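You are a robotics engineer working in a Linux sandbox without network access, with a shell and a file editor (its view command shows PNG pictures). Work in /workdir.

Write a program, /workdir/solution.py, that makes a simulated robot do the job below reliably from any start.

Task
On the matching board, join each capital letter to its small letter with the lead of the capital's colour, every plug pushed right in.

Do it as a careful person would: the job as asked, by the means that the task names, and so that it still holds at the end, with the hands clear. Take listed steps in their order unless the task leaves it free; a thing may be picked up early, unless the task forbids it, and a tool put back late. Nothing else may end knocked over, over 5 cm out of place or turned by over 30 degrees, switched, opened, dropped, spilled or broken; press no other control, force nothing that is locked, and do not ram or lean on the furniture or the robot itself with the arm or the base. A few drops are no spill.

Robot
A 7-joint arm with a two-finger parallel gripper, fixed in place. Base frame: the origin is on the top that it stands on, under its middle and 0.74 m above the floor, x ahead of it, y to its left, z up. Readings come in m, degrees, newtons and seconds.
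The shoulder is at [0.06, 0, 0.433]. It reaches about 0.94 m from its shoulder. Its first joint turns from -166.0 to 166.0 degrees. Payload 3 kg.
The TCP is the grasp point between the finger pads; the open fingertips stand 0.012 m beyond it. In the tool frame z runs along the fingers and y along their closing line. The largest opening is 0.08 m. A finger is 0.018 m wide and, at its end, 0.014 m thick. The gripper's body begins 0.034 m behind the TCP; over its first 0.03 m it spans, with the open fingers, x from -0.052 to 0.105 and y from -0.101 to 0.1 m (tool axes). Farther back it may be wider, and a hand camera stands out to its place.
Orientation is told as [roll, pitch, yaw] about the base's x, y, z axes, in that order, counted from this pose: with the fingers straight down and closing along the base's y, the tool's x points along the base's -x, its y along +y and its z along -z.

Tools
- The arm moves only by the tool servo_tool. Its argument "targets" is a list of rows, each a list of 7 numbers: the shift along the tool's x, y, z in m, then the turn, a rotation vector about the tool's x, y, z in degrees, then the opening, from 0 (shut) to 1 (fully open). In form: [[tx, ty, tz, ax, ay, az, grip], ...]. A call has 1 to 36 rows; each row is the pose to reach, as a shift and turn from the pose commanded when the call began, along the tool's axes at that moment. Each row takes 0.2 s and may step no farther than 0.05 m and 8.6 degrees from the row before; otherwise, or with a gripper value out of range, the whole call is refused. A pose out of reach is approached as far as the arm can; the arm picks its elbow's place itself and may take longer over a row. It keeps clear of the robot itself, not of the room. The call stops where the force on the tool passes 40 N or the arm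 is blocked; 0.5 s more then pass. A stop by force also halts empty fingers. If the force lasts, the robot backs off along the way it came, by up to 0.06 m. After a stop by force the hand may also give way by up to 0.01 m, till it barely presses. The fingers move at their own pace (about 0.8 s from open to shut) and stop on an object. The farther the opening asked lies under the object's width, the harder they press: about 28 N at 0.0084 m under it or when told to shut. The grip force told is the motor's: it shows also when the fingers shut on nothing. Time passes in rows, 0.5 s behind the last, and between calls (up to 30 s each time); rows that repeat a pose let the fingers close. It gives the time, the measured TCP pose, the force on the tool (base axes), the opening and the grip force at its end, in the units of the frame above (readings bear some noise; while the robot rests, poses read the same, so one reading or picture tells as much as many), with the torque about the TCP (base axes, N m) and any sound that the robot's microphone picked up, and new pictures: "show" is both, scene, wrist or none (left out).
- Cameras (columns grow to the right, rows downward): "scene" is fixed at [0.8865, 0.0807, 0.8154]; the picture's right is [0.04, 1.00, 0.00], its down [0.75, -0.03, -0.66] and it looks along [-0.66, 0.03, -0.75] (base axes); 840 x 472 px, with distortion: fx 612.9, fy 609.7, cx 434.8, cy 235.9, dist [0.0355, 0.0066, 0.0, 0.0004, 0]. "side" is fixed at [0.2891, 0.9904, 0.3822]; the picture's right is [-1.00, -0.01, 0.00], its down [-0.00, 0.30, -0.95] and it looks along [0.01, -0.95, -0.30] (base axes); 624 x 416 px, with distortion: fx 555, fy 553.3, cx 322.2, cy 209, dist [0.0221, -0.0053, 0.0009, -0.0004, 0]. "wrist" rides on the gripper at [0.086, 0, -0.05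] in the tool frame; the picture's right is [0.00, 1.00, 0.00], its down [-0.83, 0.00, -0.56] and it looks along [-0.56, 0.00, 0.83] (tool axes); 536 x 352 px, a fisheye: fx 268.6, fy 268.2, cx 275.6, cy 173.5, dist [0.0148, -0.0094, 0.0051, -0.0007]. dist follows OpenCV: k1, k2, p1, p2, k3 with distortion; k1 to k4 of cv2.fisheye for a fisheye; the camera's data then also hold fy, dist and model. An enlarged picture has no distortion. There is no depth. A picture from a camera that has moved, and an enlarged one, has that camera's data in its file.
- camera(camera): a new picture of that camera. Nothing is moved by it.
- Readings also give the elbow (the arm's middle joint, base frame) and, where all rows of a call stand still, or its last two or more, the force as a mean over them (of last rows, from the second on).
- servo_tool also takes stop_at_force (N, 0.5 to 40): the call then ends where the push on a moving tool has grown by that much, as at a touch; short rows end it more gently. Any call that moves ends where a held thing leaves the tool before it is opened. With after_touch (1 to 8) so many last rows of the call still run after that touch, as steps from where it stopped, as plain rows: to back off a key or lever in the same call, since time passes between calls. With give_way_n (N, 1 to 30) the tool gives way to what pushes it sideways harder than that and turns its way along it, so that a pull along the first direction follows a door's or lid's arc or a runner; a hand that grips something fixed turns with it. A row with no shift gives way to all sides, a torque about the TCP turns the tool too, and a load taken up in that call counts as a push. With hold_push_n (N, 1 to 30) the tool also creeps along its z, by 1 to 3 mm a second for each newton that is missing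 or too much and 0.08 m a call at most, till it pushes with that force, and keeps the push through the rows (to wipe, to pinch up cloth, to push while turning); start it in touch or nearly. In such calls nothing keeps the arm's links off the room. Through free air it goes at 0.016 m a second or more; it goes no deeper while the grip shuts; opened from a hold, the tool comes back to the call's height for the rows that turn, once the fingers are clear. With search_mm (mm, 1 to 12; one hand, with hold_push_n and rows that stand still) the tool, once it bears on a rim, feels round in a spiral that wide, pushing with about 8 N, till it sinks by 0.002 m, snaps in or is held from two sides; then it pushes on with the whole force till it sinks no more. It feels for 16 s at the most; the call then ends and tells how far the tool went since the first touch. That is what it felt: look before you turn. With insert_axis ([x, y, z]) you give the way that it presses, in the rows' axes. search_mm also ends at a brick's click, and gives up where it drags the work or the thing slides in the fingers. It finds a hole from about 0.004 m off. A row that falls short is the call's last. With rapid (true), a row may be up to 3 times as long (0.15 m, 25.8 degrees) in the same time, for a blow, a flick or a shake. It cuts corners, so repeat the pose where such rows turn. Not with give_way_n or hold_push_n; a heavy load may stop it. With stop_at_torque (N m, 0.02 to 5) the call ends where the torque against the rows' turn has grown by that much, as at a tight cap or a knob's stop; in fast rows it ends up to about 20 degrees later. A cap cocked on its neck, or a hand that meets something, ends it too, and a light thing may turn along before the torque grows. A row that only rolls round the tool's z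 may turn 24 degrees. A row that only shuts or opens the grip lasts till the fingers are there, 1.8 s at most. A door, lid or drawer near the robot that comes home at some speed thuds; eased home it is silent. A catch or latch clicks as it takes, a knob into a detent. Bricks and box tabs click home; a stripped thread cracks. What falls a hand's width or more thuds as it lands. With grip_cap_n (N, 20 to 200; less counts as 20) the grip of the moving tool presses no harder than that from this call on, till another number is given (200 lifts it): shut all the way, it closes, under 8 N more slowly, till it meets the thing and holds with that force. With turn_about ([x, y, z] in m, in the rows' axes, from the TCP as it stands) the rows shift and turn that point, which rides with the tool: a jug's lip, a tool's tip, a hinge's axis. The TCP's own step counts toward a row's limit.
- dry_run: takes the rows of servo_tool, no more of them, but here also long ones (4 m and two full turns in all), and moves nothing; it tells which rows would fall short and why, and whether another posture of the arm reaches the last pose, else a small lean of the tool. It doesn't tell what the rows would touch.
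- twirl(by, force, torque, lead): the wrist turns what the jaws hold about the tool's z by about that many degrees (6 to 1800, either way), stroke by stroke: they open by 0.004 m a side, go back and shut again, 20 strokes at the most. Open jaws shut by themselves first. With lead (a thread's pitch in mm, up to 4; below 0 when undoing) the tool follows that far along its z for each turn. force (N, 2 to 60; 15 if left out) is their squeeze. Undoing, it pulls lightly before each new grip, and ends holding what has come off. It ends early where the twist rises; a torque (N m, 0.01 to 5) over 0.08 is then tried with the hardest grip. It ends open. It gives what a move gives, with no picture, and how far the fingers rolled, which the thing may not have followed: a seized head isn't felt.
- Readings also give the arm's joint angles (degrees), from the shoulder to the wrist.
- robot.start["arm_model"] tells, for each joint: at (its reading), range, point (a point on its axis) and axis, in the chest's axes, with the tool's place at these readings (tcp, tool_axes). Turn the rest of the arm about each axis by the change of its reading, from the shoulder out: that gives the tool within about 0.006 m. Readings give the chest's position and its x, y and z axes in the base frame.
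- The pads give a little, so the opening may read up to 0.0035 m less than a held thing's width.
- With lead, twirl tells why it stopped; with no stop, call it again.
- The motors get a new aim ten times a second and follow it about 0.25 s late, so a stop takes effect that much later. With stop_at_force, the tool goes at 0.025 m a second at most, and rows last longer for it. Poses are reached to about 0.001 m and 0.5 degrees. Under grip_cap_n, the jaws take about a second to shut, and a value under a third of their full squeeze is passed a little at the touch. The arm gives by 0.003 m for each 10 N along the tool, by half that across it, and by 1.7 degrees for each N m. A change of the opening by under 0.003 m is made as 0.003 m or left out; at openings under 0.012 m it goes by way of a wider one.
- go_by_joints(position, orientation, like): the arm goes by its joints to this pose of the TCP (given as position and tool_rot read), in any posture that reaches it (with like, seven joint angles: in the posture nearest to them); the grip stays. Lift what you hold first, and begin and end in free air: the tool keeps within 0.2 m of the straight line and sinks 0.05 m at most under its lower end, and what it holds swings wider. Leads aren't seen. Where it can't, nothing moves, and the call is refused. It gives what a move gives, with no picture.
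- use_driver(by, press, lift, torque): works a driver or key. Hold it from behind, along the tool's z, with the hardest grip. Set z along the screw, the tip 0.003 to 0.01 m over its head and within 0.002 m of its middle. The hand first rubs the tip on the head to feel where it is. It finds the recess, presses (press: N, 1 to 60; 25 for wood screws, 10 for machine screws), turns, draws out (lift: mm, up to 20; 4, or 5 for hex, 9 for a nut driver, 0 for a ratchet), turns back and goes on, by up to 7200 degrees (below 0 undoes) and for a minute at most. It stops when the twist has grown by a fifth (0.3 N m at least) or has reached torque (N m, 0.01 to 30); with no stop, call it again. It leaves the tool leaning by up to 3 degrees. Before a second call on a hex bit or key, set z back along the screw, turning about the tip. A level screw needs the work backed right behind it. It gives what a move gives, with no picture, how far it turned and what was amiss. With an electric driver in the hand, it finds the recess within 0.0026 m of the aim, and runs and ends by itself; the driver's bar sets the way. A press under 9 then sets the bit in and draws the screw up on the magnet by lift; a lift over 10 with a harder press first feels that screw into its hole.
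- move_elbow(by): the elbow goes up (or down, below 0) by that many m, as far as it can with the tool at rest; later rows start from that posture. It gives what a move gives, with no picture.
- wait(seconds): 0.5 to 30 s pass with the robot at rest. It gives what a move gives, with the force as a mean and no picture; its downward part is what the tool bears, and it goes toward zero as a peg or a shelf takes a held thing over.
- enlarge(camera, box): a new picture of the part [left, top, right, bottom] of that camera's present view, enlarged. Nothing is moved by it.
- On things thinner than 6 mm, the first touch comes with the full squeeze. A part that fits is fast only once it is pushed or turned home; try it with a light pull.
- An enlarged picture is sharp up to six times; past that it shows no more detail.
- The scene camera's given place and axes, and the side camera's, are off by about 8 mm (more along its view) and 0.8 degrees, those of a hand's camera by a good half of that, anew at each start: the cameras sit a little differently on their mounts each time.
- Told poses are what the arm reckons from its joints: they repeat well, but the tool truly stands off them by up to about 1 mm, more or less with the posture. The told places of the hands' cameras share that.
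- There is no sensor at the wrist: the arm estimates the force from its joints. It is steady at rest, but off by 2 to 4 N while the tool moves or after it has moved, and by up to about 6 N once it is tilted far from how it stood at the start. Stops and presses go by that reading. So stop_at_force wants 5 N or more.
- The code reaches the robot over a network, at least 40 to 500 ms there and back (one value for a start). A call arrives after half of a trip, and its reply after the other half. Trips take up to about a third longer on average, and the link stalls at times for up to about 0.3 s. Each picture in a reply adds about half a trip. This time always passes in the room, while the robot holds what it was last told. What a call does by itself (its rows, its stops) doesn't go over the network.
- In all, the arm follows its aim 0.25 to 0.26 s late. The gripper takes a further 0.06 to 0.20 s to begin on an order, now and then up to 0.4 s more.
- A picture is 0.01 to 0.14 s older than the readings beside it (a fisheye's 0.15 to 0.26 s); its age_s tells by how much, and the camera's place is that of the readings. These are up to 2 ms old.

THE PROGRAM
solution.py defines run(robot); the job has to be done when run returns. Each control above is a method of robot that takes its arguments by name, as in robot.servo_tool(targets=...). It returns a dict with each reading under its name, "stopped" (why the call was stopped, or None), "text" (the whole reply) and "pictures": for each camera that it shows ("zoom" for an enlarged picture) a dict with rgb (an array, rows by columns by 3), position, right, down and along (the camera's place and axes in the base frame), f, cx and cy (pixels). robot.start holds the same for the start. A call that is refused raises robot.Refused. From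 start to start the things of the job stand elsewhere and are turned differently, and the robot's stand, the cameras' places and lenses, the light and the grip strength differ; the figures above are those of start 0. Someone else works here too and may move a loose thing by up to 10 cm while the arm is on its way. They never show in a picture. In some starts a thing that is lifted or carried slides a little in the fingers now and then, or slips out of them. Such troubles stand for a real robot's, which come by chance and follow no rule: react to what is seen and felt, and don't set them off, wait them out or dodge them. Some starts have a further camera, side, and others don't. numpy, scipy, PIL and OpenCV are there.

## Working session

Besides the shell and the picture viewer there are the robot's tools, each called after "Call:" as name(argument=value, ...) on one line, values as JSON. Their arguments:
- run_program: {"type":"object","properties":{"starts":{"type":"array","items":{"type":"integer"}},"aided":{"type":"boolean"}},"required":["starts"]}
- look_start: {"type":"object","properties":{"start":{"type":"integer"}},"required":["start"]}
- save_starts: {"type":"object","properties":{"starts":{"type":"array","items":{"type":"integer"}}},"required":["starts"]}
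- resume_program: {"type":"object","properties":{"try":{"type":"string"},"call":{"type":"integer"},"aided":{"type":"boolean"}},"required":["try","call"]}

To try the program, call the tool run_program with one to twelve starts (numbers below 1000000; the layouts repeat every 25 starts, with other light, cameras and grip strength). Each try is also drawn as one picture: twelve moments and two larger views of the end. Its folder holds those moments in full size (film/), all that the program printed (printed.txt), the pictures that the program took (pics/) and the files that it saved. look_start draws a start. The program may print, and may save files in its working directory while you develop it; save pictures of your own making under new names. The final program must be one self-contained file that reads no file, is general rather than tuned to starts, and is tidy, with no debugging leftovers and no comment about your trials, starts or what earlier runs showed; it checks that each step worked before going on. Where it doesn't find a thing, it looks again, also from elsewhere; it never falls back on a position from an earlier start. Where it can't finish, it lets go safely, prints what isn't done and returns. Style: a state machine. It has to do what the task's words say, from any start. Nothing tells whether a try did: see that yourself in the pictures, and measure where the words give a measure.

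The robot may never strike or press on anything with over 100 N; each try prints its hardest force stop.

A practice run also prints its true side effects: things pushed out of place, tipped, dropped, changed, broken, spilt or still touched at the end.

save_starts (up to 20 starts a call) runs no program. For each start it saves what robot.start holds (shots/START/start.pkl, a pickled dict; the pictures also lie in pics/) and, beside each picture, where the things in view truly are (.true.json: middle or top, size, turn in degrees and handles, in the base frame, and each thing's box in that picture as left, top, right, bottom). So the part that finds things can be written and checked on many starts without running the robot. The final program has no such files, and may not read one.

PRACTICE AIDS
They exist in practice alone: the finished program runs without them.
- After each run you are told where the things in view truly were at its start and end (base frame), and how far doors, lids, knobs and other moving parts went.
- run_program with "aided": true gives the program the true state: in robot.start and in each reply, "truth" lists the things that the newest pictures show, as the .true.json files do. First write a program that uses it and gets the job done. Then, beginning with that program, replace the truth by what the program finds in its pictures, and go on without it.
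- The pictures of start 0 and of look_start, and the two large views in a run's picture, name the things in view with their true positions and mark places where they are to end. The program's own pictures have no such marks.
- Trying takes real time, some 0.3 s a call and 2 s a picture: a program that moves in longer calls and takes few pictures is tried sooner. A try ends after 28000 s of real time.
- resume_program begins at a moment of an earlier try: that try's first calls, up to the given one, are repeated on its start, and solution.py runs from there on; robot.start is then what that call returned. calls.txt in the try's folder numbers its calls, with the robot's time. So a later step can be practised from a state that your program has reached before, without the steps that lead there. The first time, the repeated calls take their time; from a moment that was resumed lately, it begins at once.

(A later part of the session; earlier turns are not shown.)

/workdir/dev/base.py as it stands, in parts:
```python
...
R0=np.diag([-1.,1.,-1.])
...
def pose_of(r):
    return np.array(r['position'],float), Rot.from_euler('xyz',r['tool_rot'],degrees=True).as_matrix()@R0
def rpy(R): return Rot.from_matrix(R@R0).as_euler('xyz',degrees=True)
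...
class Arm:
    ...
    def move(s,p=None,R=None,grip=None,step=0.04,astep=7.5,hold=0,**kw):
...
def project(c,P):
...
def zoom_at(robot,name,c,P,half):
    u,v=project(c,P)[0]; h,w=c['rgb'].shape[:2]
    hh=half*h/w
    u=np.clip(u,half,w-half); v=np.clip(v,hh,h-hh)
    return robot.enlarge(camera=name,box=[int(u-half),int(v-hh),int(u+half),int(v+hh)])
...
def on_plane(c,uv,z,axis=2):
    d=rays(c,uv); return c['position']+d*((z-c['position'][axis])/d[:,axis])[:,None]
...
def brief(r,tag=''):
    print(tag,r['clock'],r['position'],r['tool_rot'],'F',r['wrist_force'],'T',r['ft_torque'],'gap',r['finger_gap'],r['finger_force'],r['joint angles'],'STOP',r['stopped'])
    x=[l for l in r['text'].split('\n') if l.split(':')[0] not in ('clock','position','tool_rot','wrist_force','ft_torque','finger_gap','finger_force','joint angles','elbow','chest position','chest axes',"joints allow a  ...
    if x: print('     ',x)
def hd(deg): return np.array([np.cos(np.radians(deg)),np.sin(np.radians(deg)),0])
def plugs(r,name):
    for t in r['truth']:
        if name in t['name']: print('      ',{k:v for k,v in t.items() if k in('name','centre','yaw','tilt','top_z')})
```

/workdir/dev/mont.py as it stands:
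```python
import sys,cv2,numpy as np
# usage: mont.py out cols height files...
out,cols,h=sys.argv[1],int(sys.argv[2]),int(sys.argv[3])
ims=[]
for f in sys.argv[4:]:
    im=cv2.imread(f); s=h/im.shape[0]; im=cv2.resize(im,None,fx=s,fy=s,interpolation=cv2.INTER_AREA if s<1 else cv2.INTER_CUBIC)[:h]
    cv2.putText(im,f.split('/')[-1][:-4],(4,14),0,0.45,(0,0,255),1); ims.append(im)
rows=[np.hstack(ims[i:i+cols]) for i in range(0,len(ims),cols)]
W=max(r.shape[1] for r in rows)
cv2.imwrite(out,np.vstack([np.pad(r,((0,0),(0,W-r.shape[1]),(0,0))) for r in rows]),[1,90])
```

View /workdir/v/a.jpg

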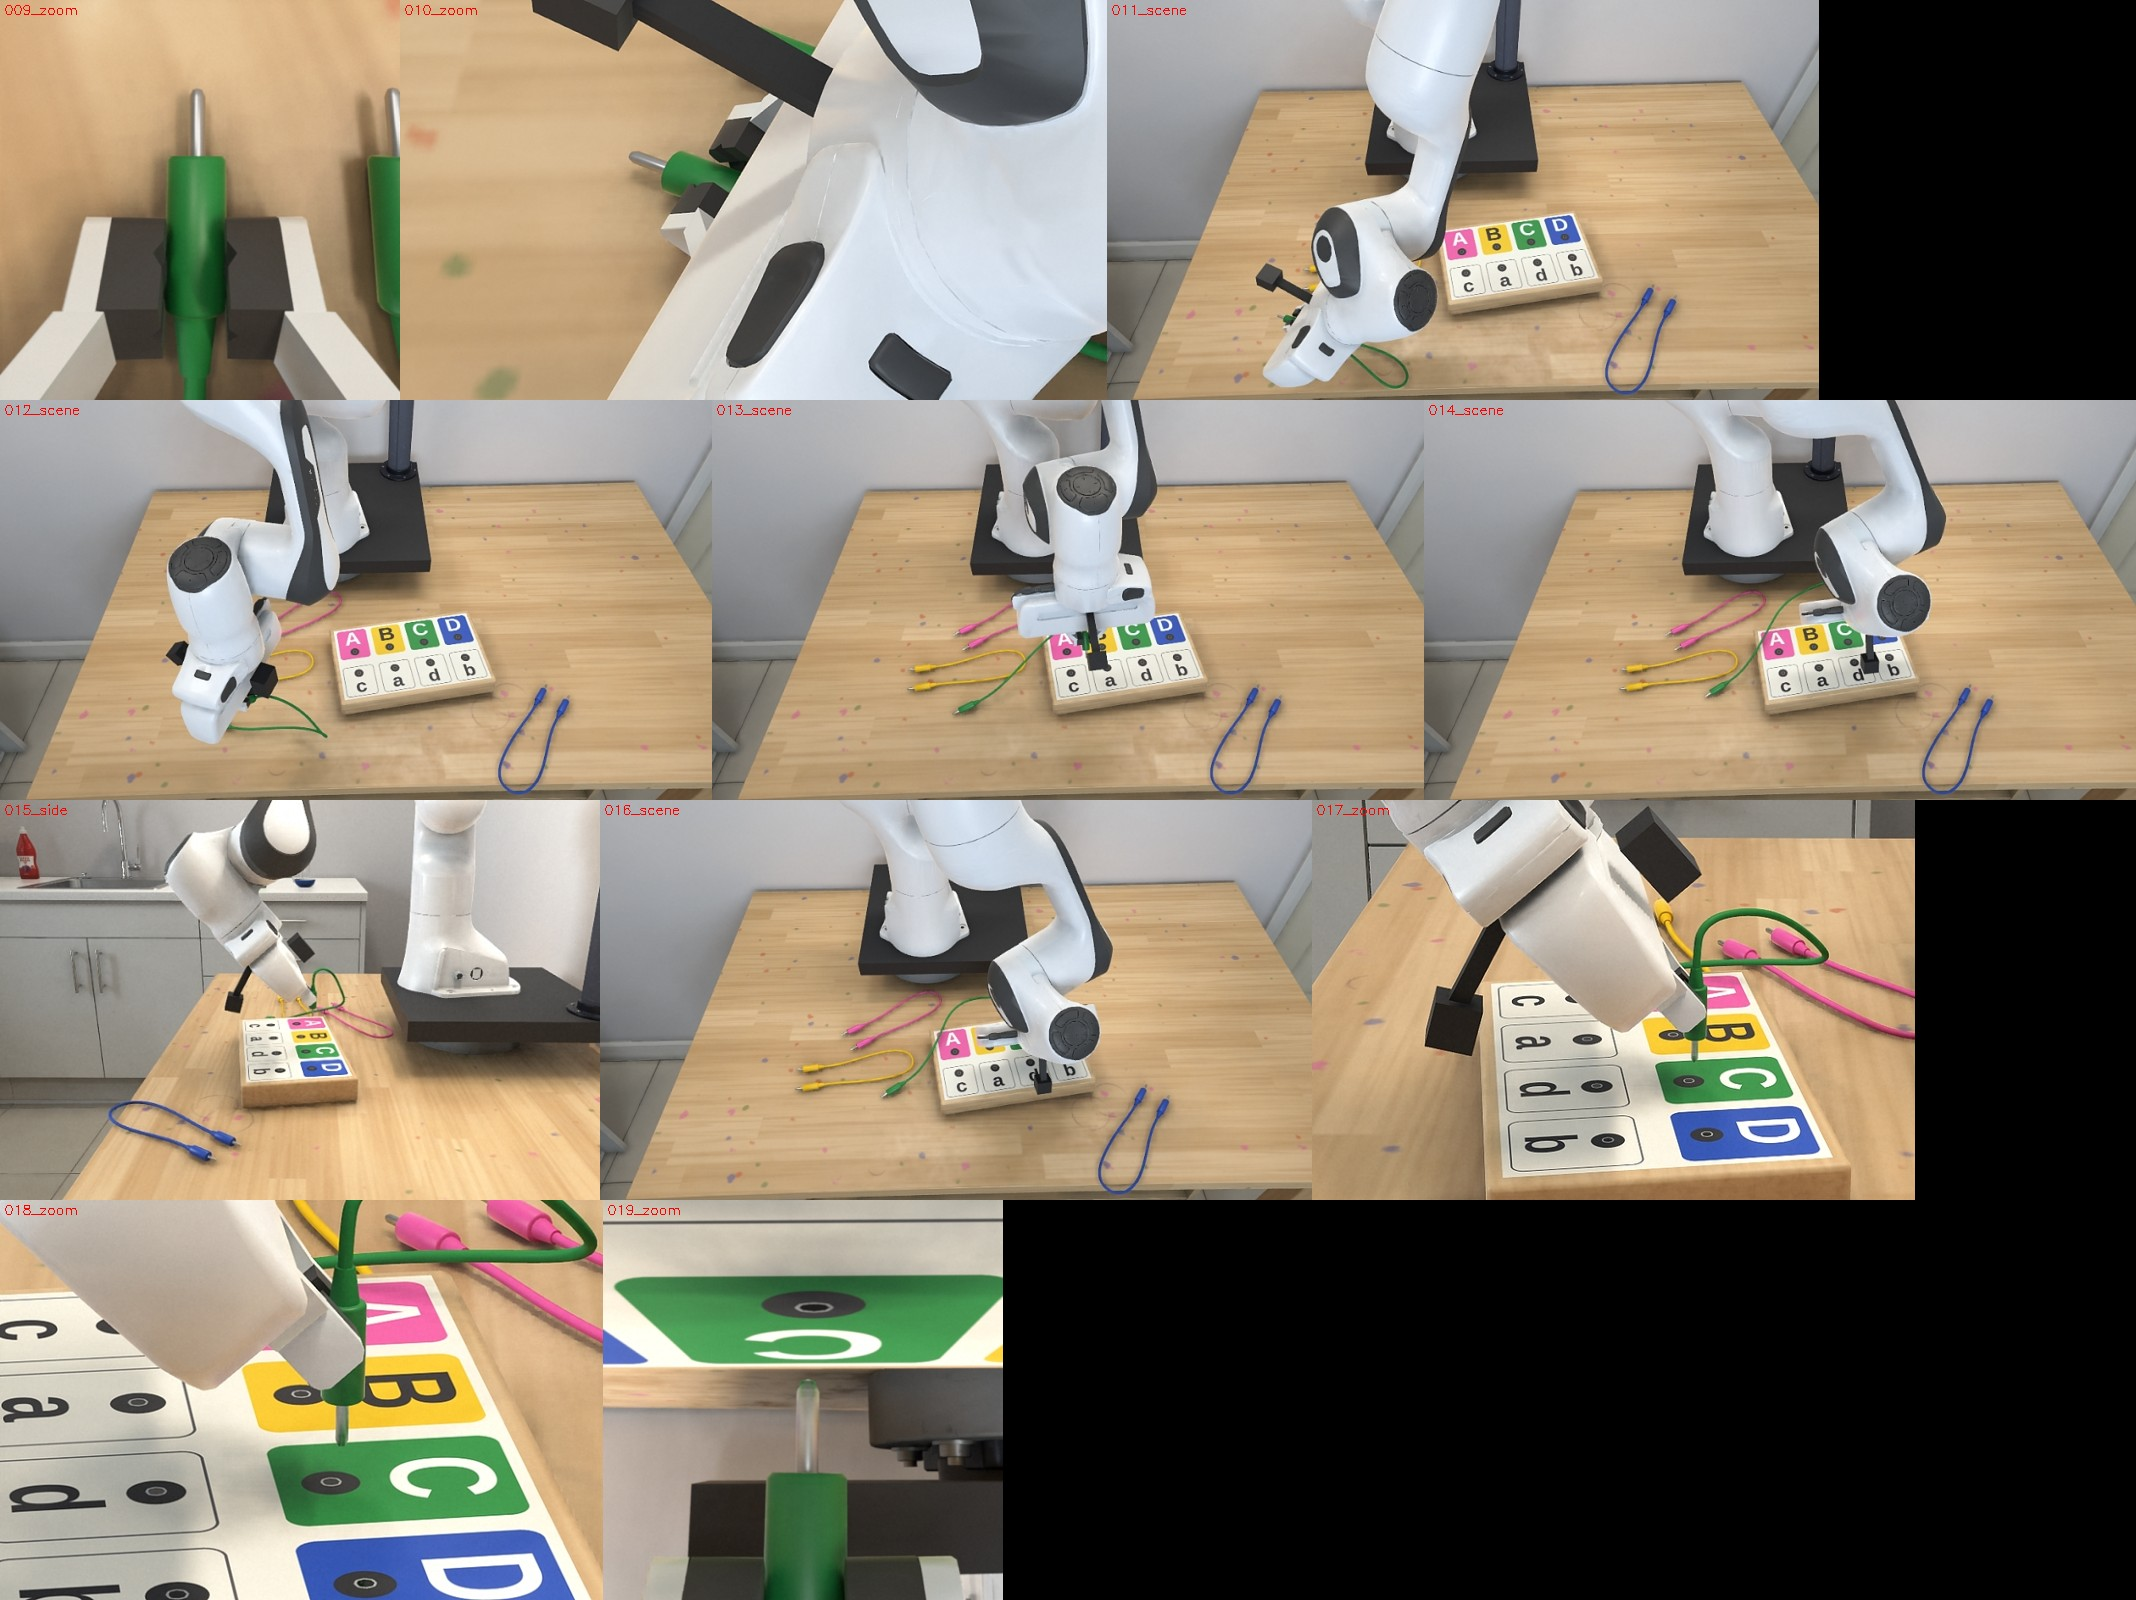

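```bash
cd /workdir; cat runs/005_start0/calls.txt | tail -8; cat > dev/e3.py <<'EOF'
def run(robot):
    a=Arm(robot); a.grip=0
    side=robot.camera(camera='side')['pictures']['side']
    back=hd(8); p0=a.p+0.001*back
    z=0.084
    r=a.move([p0[0],p0[1],z],hold=2,show='wrist');brief(r);w=r['pictures']['wrist']
    for z in np.arange(0.080,0.058,-0.002):
        r=a.move([p0[0],p0[1],z],step=0.002,hold=2);brief(r,'%.3f'%z)
        if r['wrist_force'][2]>27 or r['stopped']:break
    r=robot.wait(seconds=0.5);brief(r)
    r=robot.camera(camera='wrist');w=r['pictures']['wrist'];plugs(r,'green')
    zoom_at(robot,'side',side,a.p+[0.03,0,0.0],100)
    zoom_at(robot,'side',side,a.p+[0,0,-0.02],52)
    zoom_at(robot,'wrist',w,a.p+[0,0,-0.02],80)
    a.p,a.R=pose_of(a.r)
    brief(a.move(grip=0.35,hold=2))
    r=a.move(a.p-0.05*a.R[:,2],step=0.02,show='wrist');brief(r)
    zoom_at(robot,'wrist',r['pictures']['wrist'],[0.303,0.192,0.05],60)
    r=a.move(a.p+[0.05,0,0.15],show='both');brief(r);plugs(r,'green')
    zoom_at(robot,'side',side,[0.303,0.192,0.05],130)
EOF
cat dev/base.py dev/e3.py > solution.py
```

```text
10 16.7 s servo_tool
11 22.2 s servo_tool
12 24.7 s servo_tool
13 24.8 s camera
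14 27.4 s servo_tool
15 27.6 s enlarge
16 27.7 s enlarge
17 27.8 s enlarge
```

Call:
resume_program(try="runs/005_start0", call=14, aided=true)

```text
start 0: the program ran to its end; ended at 51 s after 23 calls; force stops 0; side effects: none; picture: runs/006_start0/film.png
truly, at the start (base frame, m): pink lead middle [0.193, -0.039, 0.004]; pink plug middle [0.275, -0.122, 0.006], turned 33.0 degrees; pink plug middle [0.24, -0.144, 0.007], turned 30.0 degrees; yellow lead middle [0.33, -0.099, 0.004]; yellow plug middle [0.372, -0.208, 0.006], turned 9.0 degrees; yellow plug middle [0.331, -0.214, 0.007], turned 7.0 degrees; green lead middle [0.514, -0.084, 0.004]; green plug middle [0.496, -0.199, 0.006], turned -21.0 degrees; green plug middle [0.457, -0.184, 0.007], turned -23.0 degrees; blue lead middle [0.51, 0.348, 0.004]; blue plug middle [0.404, 0.396, 0.006], turned -126.0 degrees; blue plug middle [0.428, 0.429, 0.007], turned -128.0 degrees; matching board middle [0.332, 0.162, 0.02], turned 98.0 degrees
truly, at the end (base frame, m): pink lead middle [0.193, -0.039, 0.004]; pink plug middle [0.275, -0.122, 0.006], turned 33.0 degrees; pink plug middle [0.24, -0.144, 0.007], turned 30.0 degrees; yellow lead middle [0.33, -0.099, 0.004]; yellow plug middle [0.372, -0.208, 0.006], turned 9.0 degrees; yellow plug middle [0.331, -0.214, 0.007], turned 7.0 degrees; green lead middle [0.284, 0.08, 0.064]; green plug middle [0.305, 0.191, 0.052], turned 141.0 degrees; green plug middle [0.384, -0.053, 0.009], turned 39.0 degrees; blue lead middle [0.51, 0.348, 0.004]; blue plug middle [0.404, 0.396, 0.006], turned -126.0 degrees; blue plug middle [0.428, 0.429, 0.007], turned -128.0 degrees; matching board middle [0.332, 0.162, 0.02], turned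 98.0 degrees
 [0.6, -40.0, -172.7] F [1.1, -2.7, 2.2] T [-0.14, 0.01, 0.19] gap 0.011 28.2 [-2.8, 37.5, 27.8, 140.0, -7.5, 45.3, -154.5] STOP None
      ['mean force: [1.05, -2.78, 2.37]']
0.068 38.6 [0.313, 0.1931, 0.0702] [0.6, -40.2, -172.7] F [1.3, -2.6, 9.0] T [-0.15, 0.18, 0.22] gap 0.011 28.2 [-2.8, 37.7, 27.7, 139.8, -7.6, 45.5, -154.6] STOP None
      ['mean force: [1.29, -2.55, 9.04]']
0.066 40.0 [0.3131, 0.1931, 0.0697] [0.6, -40.3, -172.7] F [0.3, -3.0, 11.1] T [-0.13, 0.17, 0.2] gap 0.011 28.3 [-2.7, 37.9, 27.7, 139.7, -7.6, 45.5, -154.6] STOP None
      ['mean force: [0.31, -2.89, 11.01]']
0.064 41.4 [0.3136, 0.1932, 0.0684] [0.6, -40.4, -172.7] F [0.1, -3.0, 13.6] T [-0.16, 0.31, 0.22] gap 0.011 27.9 [-2.7, 38.2, 27.6, 139.5, -7.7, 45.6, -154.6] STOP None
      ['mean force: [0.03, -3.02, 13.53]']
0.062 43.1 [0.3139, 0.1932, 0.0635] [0.6, -40.4, -172.7] F [3.5, -5.8, 19.6] T [-0.07, 0.43, 0.12] gap 0.011 28.0 [-2.4, 39.1, 27.1, 139.0, -8.1, 45.1, -154.4] STOP None
      ['mean force: [3.3, -5.84, 19.65]', 'heard: snap']
0.060 44.5 [0.3142, 0.1931, 0.0617] [0.6, -40.4, -172.6] F [3.0, -5.7, 20.9] T [-0.12, 0.44, 0.18] gap 0.011 28.0 [-2.3, 39.4, 26.9, 138.8, -8.3, 45.0, -154.4] STOP None
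      ['mean force: [2.95, -5.91, 20.84]']
 45.6 [0.3142, 0.1931, 0.0617] [0.6, -40.4, -172.6] F [3.1, -5.8, 20.6] T [-0.12, 0.45, 0.17] gap 0.011 27.9 [-2.3, 39.4, 26.9, 138.8, -8.3, 45.0, -154.4] STOP None
      ['mean force: [3.03, -5.92, 20.66]']
       {'name': 'green lead', 'centre': [0.284, 0.08, 0.064], 'top_z': 0.104}
       {'name': 'green plug', 'centre': [0.305, 0.192, 0.052], 'yaw': 141.0, 'tilt': 1}
       {'name': 'green plug', 'centre': [0.384, -0.053, 0.009], 'yaw': 39.0, 'tilt': 76}
 48.2 [0.3142, 0.193, 0.0617] [0.6, -40.4, -172.7] F [0.8, 0.0, -2.8] T [0.0, 0.21, 0.11] gap 0.0281 0.0 [-2.4, 39.5, 27.0, 138.8, -8.3, 45.0, -154.4] STOP None
      ['mean force: [0.83, 0.0, -2.37]']
 49.4 [0.3423, 0.1982, 0.094] [0.0, -39.8, -172.4] F [-0.3, -1.5, -3.1] T [0.05, 0.17, -0.13] gap 0.0281 0.2 [-4.6, 35.4, 29.5, 136.6, -6.4, 50.7, -155.8] STOP None
 50.9 [0.3926, 0.1995, 0.2438] [0.0, -39.6, -172.3] F [0.0, -0.3, -2.0] T [0.01, 0.2, -0.04] gap 0.0281 0.1 [-12.0, 16.5, 37.8, 131.4, 2.9, 73.1, -161.4] STOP None
       {'name': 'green lead', 'centre': [0.284, 0.08, 0.064], 'top_z': 0.104}
       {'name': 'green plug', 'centre': [0.305, 0.191, 0.052], 'yaw': 141.0, 'tilt': 1}
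       {'name': 'green plug', 'centre': [0.384, -0.053, 0.009], 'yaw': 39.0, 'tilt': 76}
```

```bash
cd /workdir; d=$(ls -d runs/* | tail -1); echo $d; cut -c1-250 $d/printed.txt | grep -v 'mean force'; cd $d/pics; python3 ../../../dev/mont.py /workdir/v/a.jpg 3 380 $(ls *.png | tail -9 | grep -v wrist)
```

```text
runs/006_start0
 28.8 [0.3115, 0.1936, 0.0838] [0.3, -40.0, -172.5] F [-0.8, 0.3, -2.0] T [-0.02, 0.01, 0.13] gap 0.011 27.9 [-3.7, 35.2, 29.1, 141.2, -6.3, 46.4, -155.2] STOP None
0.080 30.4 [0.312, 0.1937, 0.0798] [0.3, -40.0, -172.5] F [-2.2, -0.6, -1.4] T [0.0, -0.07, 0.16] gap 0.011 27.7 [-3.5, 36.0, 28.7, 140.8, -6.6, 46.0, -155.1] STOP None
0.078 31.8 [0.3123, 0.1936, 0.0778] [0.3, -40.0, -172.5] F [-0.4, -0.5, -1.2] T [-0.02, 0.02, 0.16] gap 0.011 28.5 [-3.3, 36.3, 28.6, 140.7, -6.8, 45.8, -155.0] STOP None
0.076 33.2 [0.3129, 0.1935, 0.0769] [0.4, -40.0, -172.5] F [0.3, -1.9, 2.0] T [-0.01, 0.04, 0.15] gap 0.011 28.0 [-3.2, 36.5, 28.4, 140.5, -7.0, 45.8, -154.9] STOP None
0.074 34.5 [0.3129, 0.1931, 0.0748] [0.6, -40.0, -172.7] F [2.1, -3.5, 1.5] T [-0.13, 0.1, 0.17] gap 0.011 28.1 [-3.0, 36.8, 28.1, 140.3, -7.2, 45.6, -154.6] STOP None
0.072 35.9 [0.313, 0.1935, 0.0734] [0.7, -40.0, -172.7] F [0.8, -3.3, 4.0] T [-0.14, 0.0, 0.19] gap 0.011 28.0 [-2.9, 37.1, 28.0, 140.2, -7.3, 45.6, -154.6] STOP None
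0.070 37.3 [0.3127, 0.1932, 0.0713] [0.6, -40.0, -172.7] F [1.1, -2.7, 2.2] T [-0.14, 0.01, 0.19] gap 0.011 28.2 [-2.8, 37.5, 27.8, 140.0, -7.5, 45.3, -154.5] STOP None
0.068 38.6 [0.313, 0.1931, 0.0702] [0.6, -40.2, -172.7] F [1.3, -2.6, 9.0] T [-0.15, 0.18, 0.22] gap 0.011 28.2 [-2.8, 37.7, 27.7, 139.8, -7.6, 45.5, -154.6] STOP None
0.066 40.0 [0.3131, 0.1931, 0.0697] [0.6, -40.3, -172.7] F [0.3, -3.0, 11.1] T [-0.13, 0.17, 0.2] gap 0.011 28.3 [-2.7, 37.9, 27.7, 139.7, -7.6, 45.5, -154.6] STOP None
0.064 41.4 [0.3136, 0.1932, 0.0684] [0.6, -40.4, -172.7] F [0.1, -3.0, 13.6] T [-0.16, 0.31, 0.22] gap 0.011 27.9 [-2.7, 38.2, 27.6, 139.5, -7.7, 45.6, -154.6] STOP None
0.062 43.1 [0.3139, 0.1932, 0.0635] [0.6, -40.4, -172.7] F [3.5, -5.8, 19.6] T [-0.07, 0.43, 0.12] gap 0.011 28.0 [-2.4, 39.1, 27.1, 139.0, -8.1, 45.1, -154.4] STOP None
0.060 44.5 [0.3142, 0.1931, 0.0617] [0.6, -40.4, -172.6] F [3.0, -5.7, 20.9] T [-0.12, 0.44, 0.18] gap 0.011 28.0 [-2.3, 39.4, 26.9, 138.8, -8.3, 45.0, -154.4] STOP None
 45.6 [0.3142, 0.1931, 0.0617] [0.6, -40.4, -172.6] F [3.1, -5.8, 20.6] T [-0.12, 0.45, 0.17] gap 0.011 27.9 [-2.3, 39.4, 26.9, 138.8, -8.3, 45.0, -154.4] STOP None
       {'name': 'green lead', 'centre': [0.284, 0.08, 0.064], 'top_z': 0.104}
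       {'name': 'green plug', 'centre': [0.305, 0.192, 0.052], 'yaw': 141.0, 'tilt': 1}
       {'name': 'green plug', 'centre': [0.384, -0.053, 0.009], 'yaw': 39.0, 'tilt': 76}
 48.2 [0.3142, 0.193, 0.0617] [0.6, -40.4, -172.7] F [0.8, 0.0, -2.8] T [0.0, 0.21, 0.11] gap 0.0281 0.0 [-2.4, 39.5, 27.0, 138.8, -8.3, 45.0, -154.4] STOP None
 49.4 [0.3423, 0.1982, 0.094] [0.0, -39.8, -172.4] F [-0.3, -1.5, -3.1] T [0.05, 0.17, -0.13] gap 0.0281 0.2 [-4.6, 35.4, 29.5, 136.6, -6.4, 50.7, -155.8] STOP None
 50.9 [0.3926, 0.1995, 0.2438] [0.0, -39.6, -172.3] F [0.0, -0.3, -2.0] T [0.01, 0.2, -0.04] gap 0.0281 0.1 [-12.0, 16.5, 37.8, 131.4, 2.9, 73.1, -161.4] STOP None
       {'name': 'green lead', 'centre': [0.284, 0.08, 0.064], 'top_z': 0.104}
       {'name': 'green plug', 'centre': [0.305, 0.191, 0.052], 'yaw': 141.0, 'tilt': 1}
       {'name': 'green plug', 'centre': [0.384, -0.053, 0.009], 'yaw': 39.0, 'tilt': 76}
```

View /workdir/v/a.jpg

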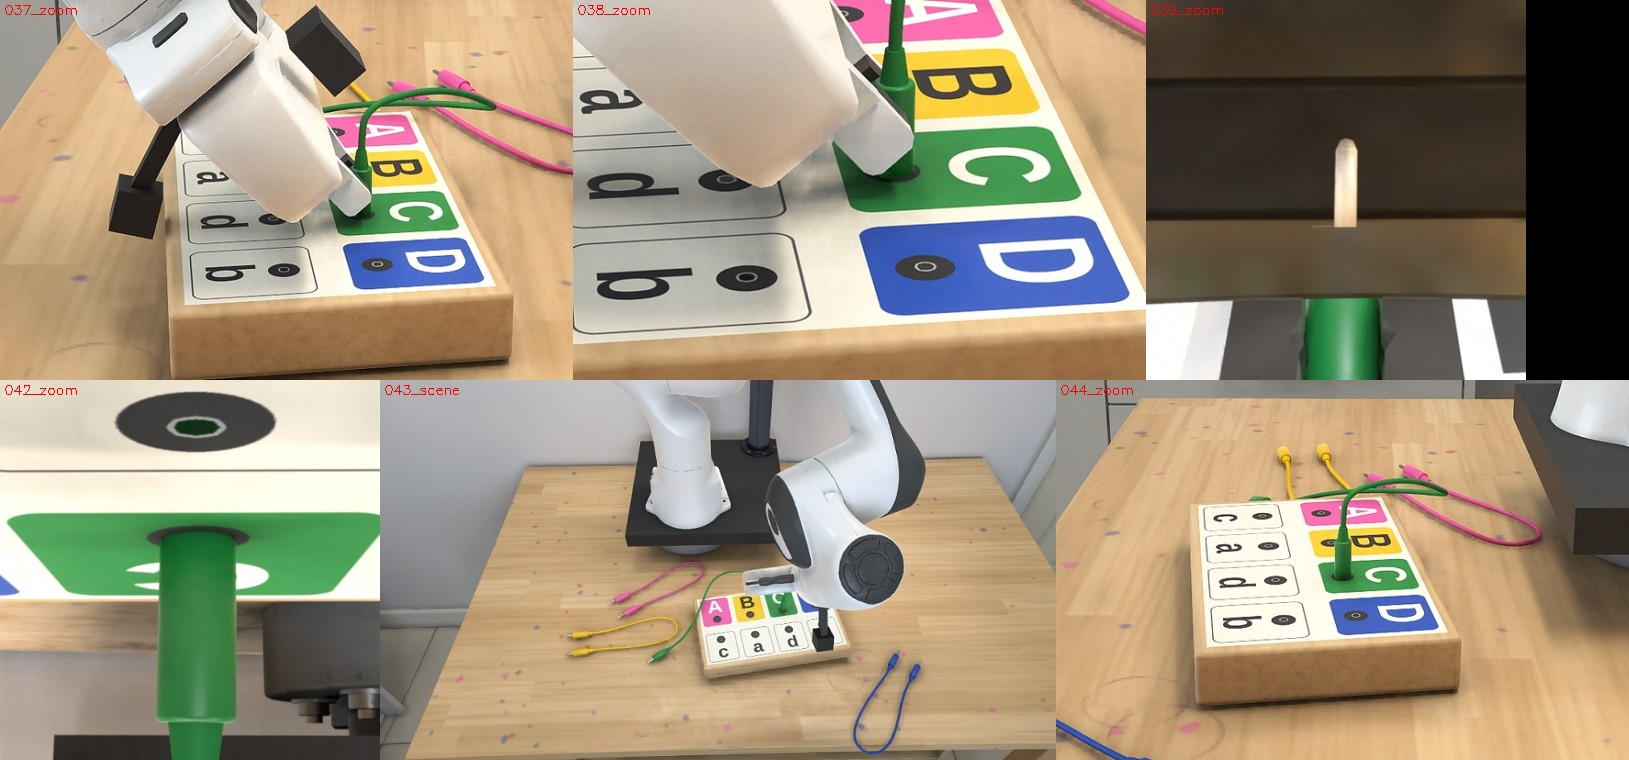

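```bash
cd /workdir/dev; cat > kin.py <<'EOF'
from base import *
class Kin:
    def __init__(s,start):
        m=start['arm_model']; s.q0=np.radians(m['at']); s.lim=np.radians(m['range'])
        c=np.array(start['chest position']); A=np.array(start['chest axes']).T
        s.pt=np.array(m['point'])@A.T+c; ax=np.array(m['axis'])@A.T; s.ax=ax/np.linalg.norm(ax,axis=1)[:,None]
        s.tcp=A@np.array(m['tcp'])+c; s.R=A@np.array(m['tool_axes']).T
        s.K=np.array([[[0,-a[2],a[1]],[a[2],0,-a[0]],[-a[1],a[0],0]] for a in s.ax]); s.K2=s.K@s.K
    def fk(s,q):
        n=len(q); R=np.tile(np.eye(3),(n,1,1)); t=np.zeros((n,3)); pts=[];axs=[]
        for j in range(7):
            p=R@s.pt[j]+t; pts.append(p); axs.append(R@s.ax[j])
            d=(q[:,j]-s.q0[j])[:,None,None]
            R=R@(np.eye(3)+np.sin(d)*s.K[j]+(1-np.cos(d))*s.K2[j]); t=p-R@s.pt[j]
        return R@s.tcp+t,R@s.R,np.stack(pts,1),np.stack(axs,1)
EOF
cat > t2.py <<'EOF'
from kin import *
import json
s=pickle.load(open('../shots/0/start.pkl','rb')); k=Kin(s)
p,R,pts,ax=k.fk(np.radians([[24.0, 58.2, -31.5, 120.1, -36.7, 33.2, -32.7],[-2.4, 39.5, 27.0, 138.8, -8.3, 45.0, -154.4],[0,0,0,0,0,0,0],[135.6, 56.5, -78.5, 145.4, 78.2, 56.9, 118.9]]))
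print(p,[rpy(r) for r in R]); print(pts[2].round(4),ax[2].round(3))
for i,px in ((0,[(305,193),(508,191),(491,74),(323,76)]),(6,[(481,236),(637,415)]),(17,[(1196-840,1061-944),(1349-840,1161-944),(1463-840,1050-944)])):
    c=dict(pickle.load(open(f'../shots/{i}/start.pkl','rb'))['pictures']['scene']); c.pop('dist')
    print(on_plane(c,px,0.1).round(3))
# top-down mosaics of all layouts
ims=[]
for i in range(25):
    c=pickle.load(open(f'../shots/{i}/start.pkl','rb'))['pictures']['scene']
    x,y=np.meshgrid(np.arange(0,0.72,0.003),np.arange(-0.75,0.65,0.003),indexing='ij')
    uv=project(c,np.stack([x,y,0*x],-1).reshape(-1,3)).reshape(*x.shape,2).astype('f4')
    im=cv2.remap(c['rgb'][:,:,::-1],uv[...,0],uv[...,1],cv2.INTER_LINEAR)
    cv2.circle(im,(250,20),100,(0,0,255),1);cv2.putText(im,str(i),(5,25),0,0.8,(0,0,255),2)
    ims.append(im)
ims+=[ims[0]*0]*3
cv2.imwrite('../v/a.jpg',np.vstack([np.hstack(ims[j:j+4]) for j in range(0,28,4)]),[1,88])
EOF
python3 t2.py
```

```text
[[ 4.99623397e-01 -1.87970067e-01  1.53130531e-02]
 [ 3.14667362e-01  1.92981938e-01  6.10416686e-02]
 [-2.76627205e-02 -3.71389693e-05  1.33995660e+00]
 [ 3.43438487e-01  3.10306831e-01  1.90152121e-01]] [array([ 0.36013979, 50.13048572, 69.40910368]), array([   0.51541121,  -40.42207456, -172.67599674]), array([-1.79997744e+02,  2.04627281e-03,  1.79983133e+02]), array([  -0.31275055,    0.20249599, -121.79095579])]
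[[ 6.020e-02 -1.000e-04  4.329e-01]
 [ 6.020e-02 -1.000e-04  4.329e-01]
 [ 6.020e-02 -1.000e-04  7.489e-01]
 [ 1.427e-01 -2.000e-04  7.490e-01]
 [ 6.030e-02 -1.000e-04  1.133e+00]
 [ 6.030e-02 -1.000e-04  1.133e+00]
 [-2.770e-02 -1.000e-04  1.240e+00]] [[ 0.  0.  1.]
 [ 0.  1.  0.]
 [ 0. -0.  1.]
 [ 0.  1. -0.]
 [ 0.  0.  1.]
 [ 0.  1. -0.]
 [-0.  0.  1.]]
[[ 0.155 -0.105  0.1  ]
 [ 0.164  0.231  0.1  ]
 [-0.173  0.237  0.1  ]
 [-0.179 -0.103  0.1  ]]
[[ 0.145 -0.154  0.1  ]
 [ 0.155  0.192  0.1  ]]
[[ 0.133 -0.147  0.1  ]
 [ 0.14   0.204  0.1  ]
 [-0.213  0.203  0.1  ]]
```

View /workdir/v/a.jpg

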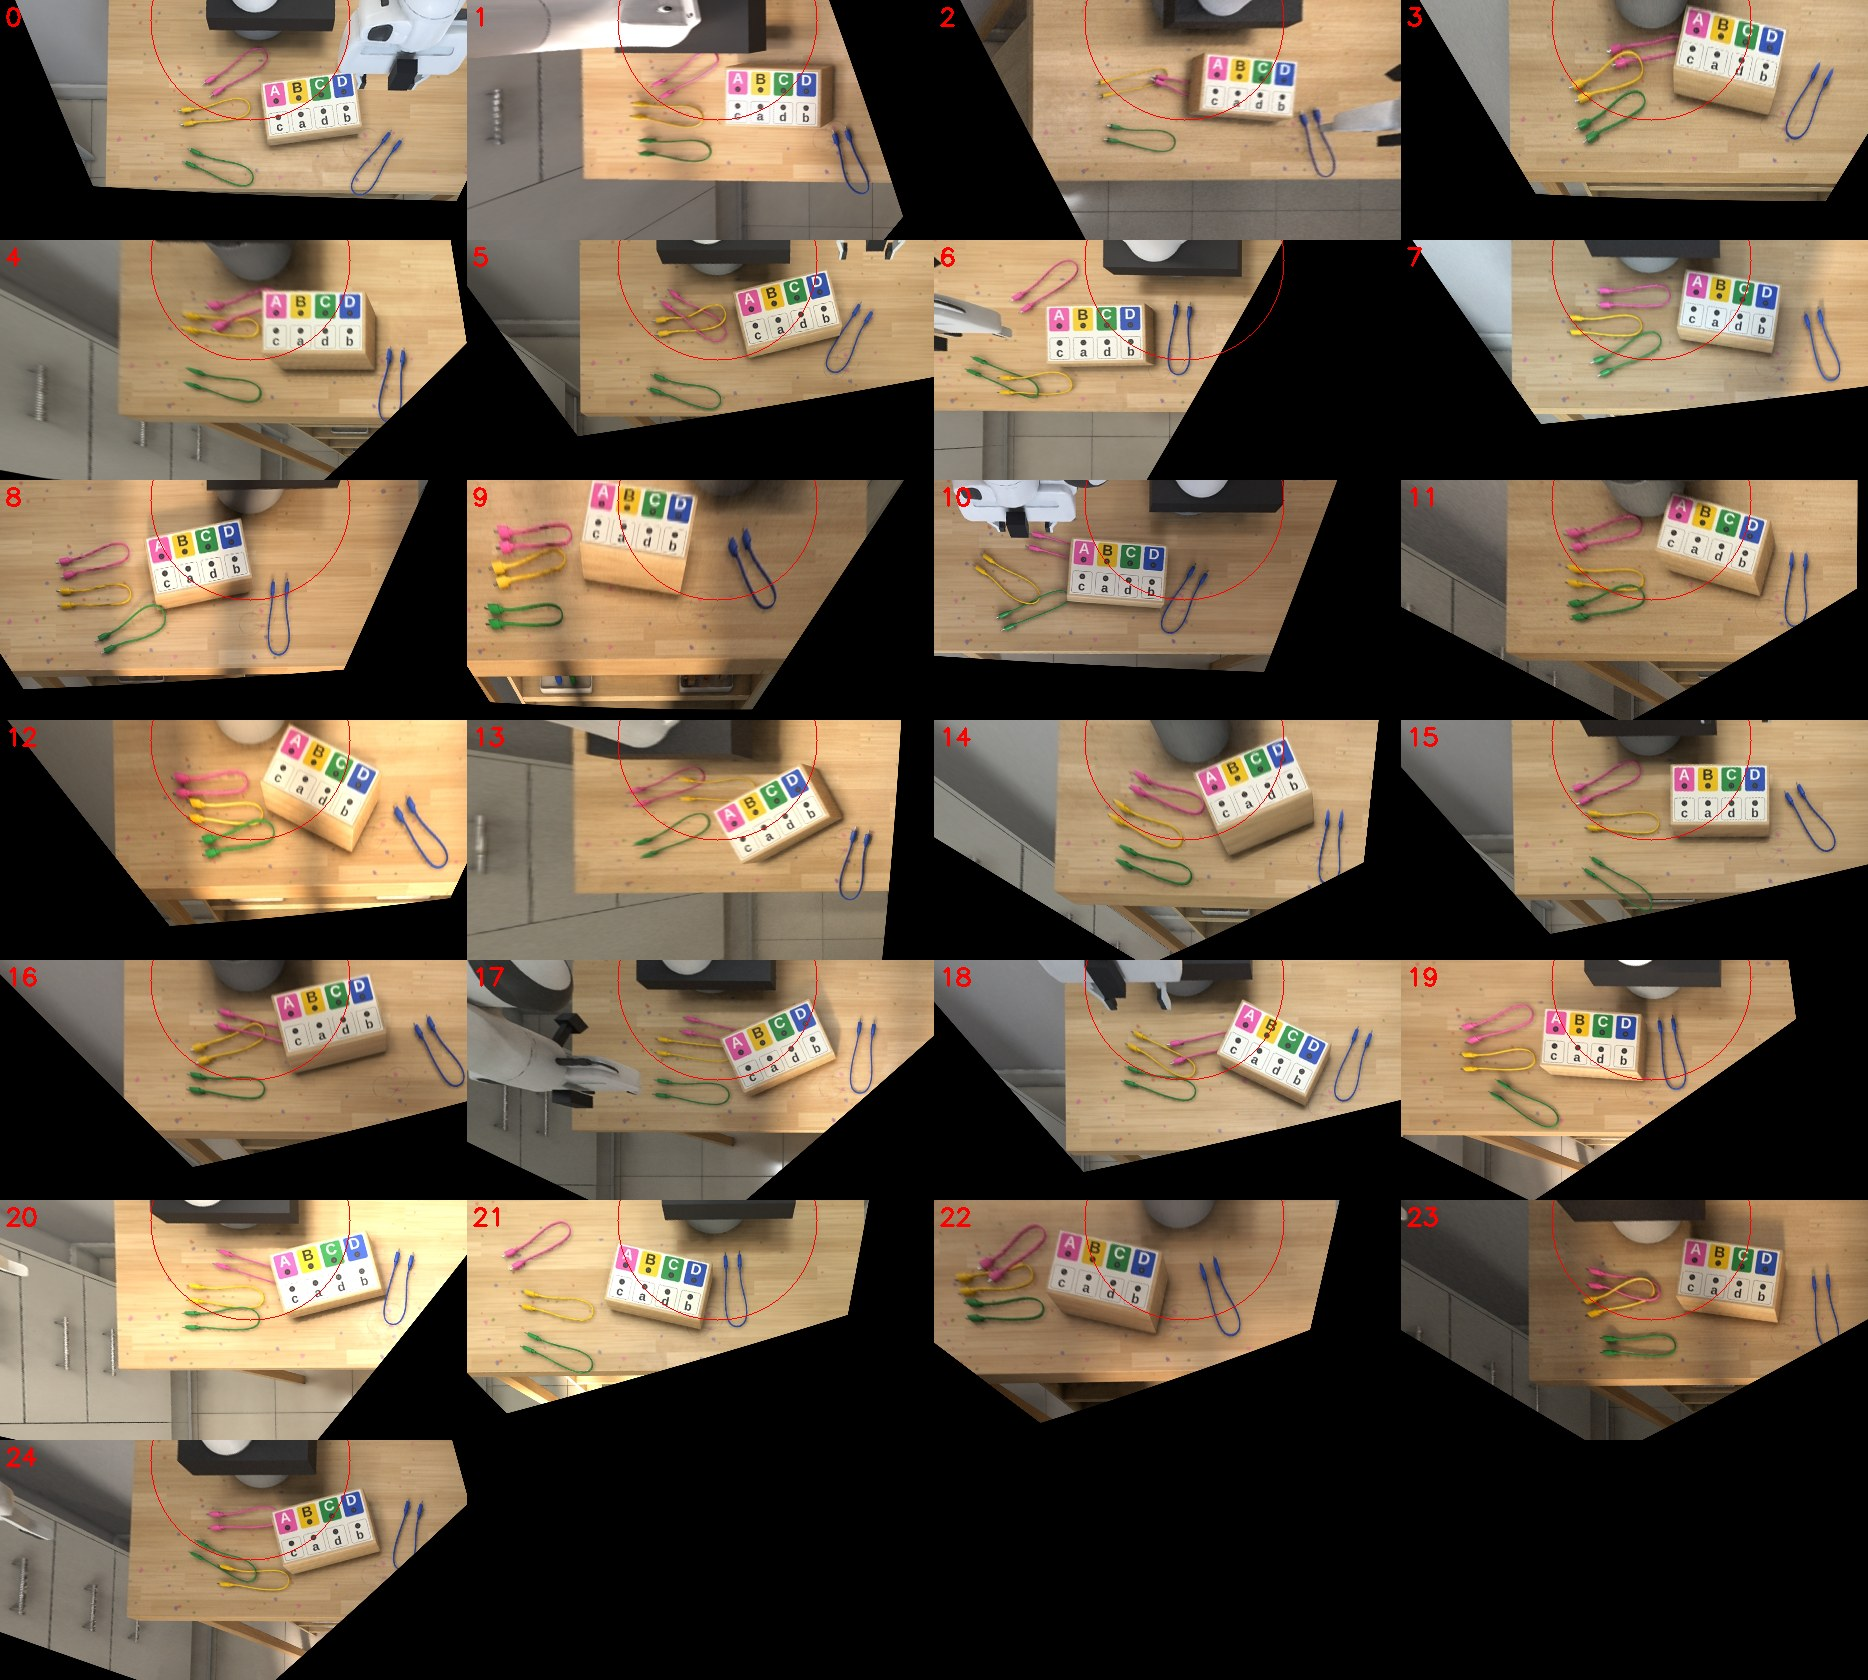

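```bash
cd /workdir/dev; cat > truth.py <<'EOF'
import json
def things(i):
    T={}
    for c in ('scene','side','wrist'):
        for t in json.load(open(f'/workdir/shots/{i}/pics/000_{c}.true.json'))['things']:
            T[(t['name'],tuple(t['centre']))]=t
    return list(T.values())
EOF
cat > t3.py <<'EOF'
from base import *
from truth import things
for i in range(25):
    s=''
    for t in things(i):
        c=np.array(t['centre'])
        if 'plug' in t['name']:
            r=np.hypot(c[0]-0.06,c[1])
            if r<0.26: s+=' %s(%.2f,%.2f,%.3f r%.2f d%d t%d)'%(t['name'][0],c[0],c[1],c[2],r,t['yaw']-90,t['tilt'])
        if 'board' in t['name']:
            S=[c+u*hd(t['yaw'])+0.0225*hd(t['yaw']+90) for u in(-.1,-.033,.033,.1)]
            s=' board yaw %d '%t['yaw']+' '.join('(%.2f,%.2f)'%(q[0],q[1]) for q in (S[0],S[3]))+' rmin %.2f'%min(np.hypot(q[0]-0.06,q[1]) for q in S)+s
    print(i,s)
EOF
python3 t3.py
cat > e4.py <<'EOF'
def ori(psi,tau): return Rot.from_euler('yz',[tau,psi],degrees=True).as_matrix()@R0
def dry(a,poses):
    rows=[[*map(float,a.R.T@(np.array(p)-a.p)),*map(float,Rot.from_matrix(a.R.T@R).as_rotvec(degrees=True)),0.4] for p,R in poses]
    t=time.time(); r=a.robot.dry_run(targets=rows); return r,time.time()-t
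def run(robot):
    a=Arm(robot)
    brief(a.move([0.45,0,0.2],R0))
    r,t=dry(a,[([0.3,0,0.01],R0)]); print(r,t)
    r,t=dry(a,[([0.3,0,0.1],R0),([0.2,0,0.1],R0),([0.2,0,0.01],R0)]); print(r,t)
    for psi,tau in ((0,0),(90,0),(0,25),(0,50),(90,50),(60,50)):
        for y in (0,-0.15):
            poses=[([0.5,y,0.1],ori(psi,tau))]+[([x,y,0.015],ori(psi,tau)) for x in np.arange(0.5,0.13,-0.02)]
            r,t=dry(a,poses); print(psi,tau,y,round(t,2),r['text'][:500])
EOF
cat base.py e4.py > ../solution.py
```

```text
0  board yaw 98 (0.32,0.06) (0.30,0.26) rmin 0.27 p(0.28,-0.12,0.006 r0.25 d-57 t90) p(0.24,-0.14,0.007 r0.23 d-60 t93)
1  board yaw 89 (0.26,0.09) (0.27,0.29) rmin 0.22
2  board yaw 85 (0.26,0.05) (0.28,0.25) rmin 0.21 p(0.27,-0.09,0.010 r0.23 d-134 t93) p(0.26,-0.08,0.006 r0.21 d-82 t87)
3  board yaw 78 (0.20,0.13) (0.25,0.32) rmin 0.19 p(0.22,-0.09,0.006 r0.18 d-76 t90) p(0.18,-0.10,0.006 r0.16 d-76 t90)
4  p(0.26,-0.10,0.006 r0.22 d-60 t90) p(0.20,-0.11,0.007 r0.18 d-74 t93) y(0.23,-0.18,0.006 r0.25 d-89 t89)
5  board yaw 104 (0.25,0.11) (0.20,0.30) rmin 0.21 p(0.20,-0.15,0.006 r0.21 d-126 t90) p(0.17,-0.12,0.006 r0.17 d-126 t90) y(0.25,-0.17,0.006 r0.25 d-80 t90)
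6  board yaw 92 (0.28,-0.30) (0.27,-0.10) rmin 0.23 b(0.21,0.00,0.006 r0.15 d-187 t90) b(0.21,0.04,0.007 r0.16 d-189 t93)
7  board yaw 81 (0.21,0.15) (0.24,0.34) rmin 0.21 p(0.21,-0.13,0.006 r0.20 d-88 t90) p(0.17,-0.13,0.007 r0.17 d-90 t93)
8  board yaw 101 (0.28,-0.26) (0.25,-0.06) rmin 0.20
9  board yaw 80 (0.24,-0.34) (0.28,-0.15) rmin 0.26 b(0.27,0.02,0.006 r0.21 d-152 t90) b(0.25,0.06,0.007 r0.19 d-155 t93)
10  board yaw 86 (0.26,-0.31) (0.28,-0.11) rmin 0.24 b(0.28,0.01,0.006 r0.22 d-210 t90) b(0.30,0.05,0.007 r0.24 d-213 t93)
11  board yaw 75 (0.18,0.13) (0.23,0.32) rmin 0.18 p(0.21,-0.19,0.006 r0.25 d-73 t90) p(0.17,-0.21,0.007 r0.23 d-75 t93)
12  p(0.21,-0.20,0.007 r0.25 d-89 t93)
13  board yaw 118 (0.31,0.12) (0.22,0.30) rmin 0.28 y(0.24,-0.07,0.006 r0.19 d-89 t90) y(0.18,-0.07,0.006 r0.14 d-100 t90)
14  p(0.21,-0.16,0.006 r0.22 d-108 t90) p(0.18,-0.14,0.007 r0.18 d-111 t93)
15  board yaw 90 (0.25,0.12) (0.25,0.32) rmin 0.22 p(0.21,-0.21,0.007 r0.26 d-69 t93)
16  board yaw 105 (0.24,0.15) (0.19,0.34) rmin 0.23 p(0.22,-0.07,0.006 r0.17 d-102 t90) p(0.18,-0.06,0.006 r0.14 d-105 t90)
17  board yaw 114 (0.30,0.11) (0.22,0.29) rmin 0.26 p(0.23,-0.07,0.006 r0.18 d-94 t89) p(0.19,-0.06,0.006 r0.14 d-104 t90) y(0.25,-0.14,0.006 r0.23 d84 t90)
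18  board yaw 64 (0.24,0.19) (0.33,0.37) rmin 0.26 p(0.31,-0.02,0.006 r0.25 d-19 t88) p(0.25,-0.03,0.006 r0.20 d-80 t90) y(0.26,-0.15,0.006 r0.25 d-116 t90) y(0.23,-0.13,0.006 r0.21 d-116 t90)
19  board yaw 86 (0.24,-0.26) (0.25,-0.06) rmin 0.20 b(0.20,0.02,0.006 r0.14 d-172 t90) b(0.19,0.06,0.007 r0.14 d-175 t93)
20  p(0.22,-0.05,0.006 r0.17 d-107 t90) p(0.18,-0.04,0.006 r0.13 d-110 t90) y(0.28,-0.12,0.007 r0.25 d-98 t93)
21  board yaw 77 (0.24,-0.25) (0.28,-0.06) rmin 0.23 b(0.20,0.03,0.006 r0.14 d-178 t90) b(0.20,0.07,0.007 r0.15 d-180 t93)
22  b(0.24,0.07,0.006 r0.19 d-161 t90) b(0.23,0.10,0.007 r0.20 d-164 t93)
23  p(0.24,-0.15,0.006 r0.24 d-98 t91) p(0.20,-0.15,0.008 r0.20 d-105 t96)
24  p(0.24,-0.13,0.006 r0.22 d-86 t90) p(0.20,-0.14,0.007 r0.19 d-89 t93)
```

Call:
run_program(starts=[0])

```text
start 0: the program ran to its end; ended at 3 s after 15 calls; force stops 0; side effects: none; picture: runs/007_start0/film.png
truly, at the start (base frame, m): pink lead middle [0.193, -0.039, 0.004]; pink plug middle [0.275, -0.122, 0.006], turned 33.0 degrees; pink plug middle [0.24, -0.144, 0.007], turned 30.0 degrees; yellow lead middle [0.33, -0.099, 0.004]; yellow plug middle [0.372, -0.208, 0.006], turned 9.0 degrees; yellow plug middle [0.331, -0.214, 0.007], turned 7.0 degrees; green lead middle [0.514, -0.084, 0.004]; green plug middle [0.496, -0.199, 0.006], turned -21.0 degrees; green plug middle [0.457, -0.184, 0.007], turned -23.0 degrees; blue lead middle [0.51, 0.348, 0.004]; blue plug middle [0.404, 0.396, 0.006], turned -126.0 degrees; blue plug middle [0.428, 0.429, 0.007], turned -128.0 degrees; matching board middle [0.332, 0.162, 0.02], turned 98.0 degrees
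truly, at the end (base frame, m): pink lead middle [0.193, -0.039, 0.004]; pink plug middle [0.275, -0.122, 0.006], turned 33.0 degrees; pink plug middle [0.24, -0.144, 0.007], turned 30.0 degrees; yellow lead middle [0.33, -0.099, 0.004]; yellow plug middle [0.372, -0.208, 0.006], turned 9.0 degrees; yellow plug middle [0.331, -0.214, 0.007], turned 7.0 degrees; green lead middle [0.514, -0.084, 0.004]; green plug middle [0.496, -0.199, 0.006], turned -21.0 degrees; green plug middle [0.457, -0.184, 0.007], turned -23.0 degrees; blue lead middle [0.51, 0.348, 0.004]; blue plug middle [0.404, 0.396, 0.006], turned -126.0 degrees; blue plug middle [0.428, 0.429, 0.007], turned -128.0 degrees; matching board middle [0.332, 0.162, 0.02], turned 98.0 degrees
, 6 at its end (1 is at the shoulder); short by 0.072 m and 1.0 degrees; no clear posture reaches the last pose from here)', 'pictures': {}} 0.223785400390625
0 0 0 0.33 would fall short: row 15, 16, 17, 18, 19, 20 (row 15: the arm would meet the robot's body; short by 0.018 m and 0.0 degrees; no clear posture reaches the last pose from here)
0 0 -0.15 0.38 would fall short: row 19, 20 (row 19: the arm would meet the robot's body; short by 0.008 m and 0.0 degrees; no clear posture reaches the last pose from here; it does with the tool turned by [0.0, 30.0, 0.0] degrees about the base axes)
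90 0 0 0.44 would fall short: row 15, 16, 17, 18, 19, 20 (row 15: the arm would meet the robot's body; short by 0.015 m and 0.0 degrees; no clear posture reaches the last pose from here)
90 0 -0.15 0.44 would fall short: row 19, 20 (row 19: the arm would meet the robot's body; short by 0.005 m and 0.0 degrees; no clear posture reaches the last pose from here; it does with the tool turned by [0.0, 30.0, 0.0] degrees about the base axes)
0 25 0 0.39 would fall short: row 17, 18, 19, 20 (row 17: the arm would meet the robot's body; short by 0.021 m and 0.0 degrees; no clear posture reaches the last pose from here)
0 25 -0.15 0.4 would fall short: row 20 (row 20: the arm would meet the robot's body; short by 0.004 m and 0.0 degrees; no clear posture reaches the last pose from here; it does with the tool turned by [-10.0, 11.0, 4.0] degrees about the base axes)
0 50 0 0.41 would fall short: row 19, 20 (row 19: the arm would meet the robot's body; short by 0.016 m and 0.0 degrees; no clear posture reaches the last pose from here; it does with the tool turned by [-14.0, 21.0, 16.0] degrees about the base axes)
0 50 -0.15 0.11 every row is in reach
90 50 0 0.49 would fall short: row 15, 16, 17, 18, 19, 20 (row 15: the arm would meet the robot's body; short by 0.013 m and 0.0 degrees; no clear posture reaches the last pose from here)
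90 50 -0.15 0.48 would fall short: row 15, 16, 17, 18, 19, 20 (row 15: the arm would meet the robot's body; short by 0.013 m and 0.0 degrees; no clear posture reaches the last pose from here)
60 50 0 0.46 would fall short: row 17, 18, 19, 20 (row 17: the arm would meet the robot's body; short by 0.014 m and 0.0 degrees; no clear posture reaches the last pose from here)
60 50 -0.15 0.45 would fall short: row 17, 18, 19, 20 (row 17: the arm would meet the robot's body; short by 0.014 m and 0.0 degrees; no clear posture reaches the last pose from here)
```

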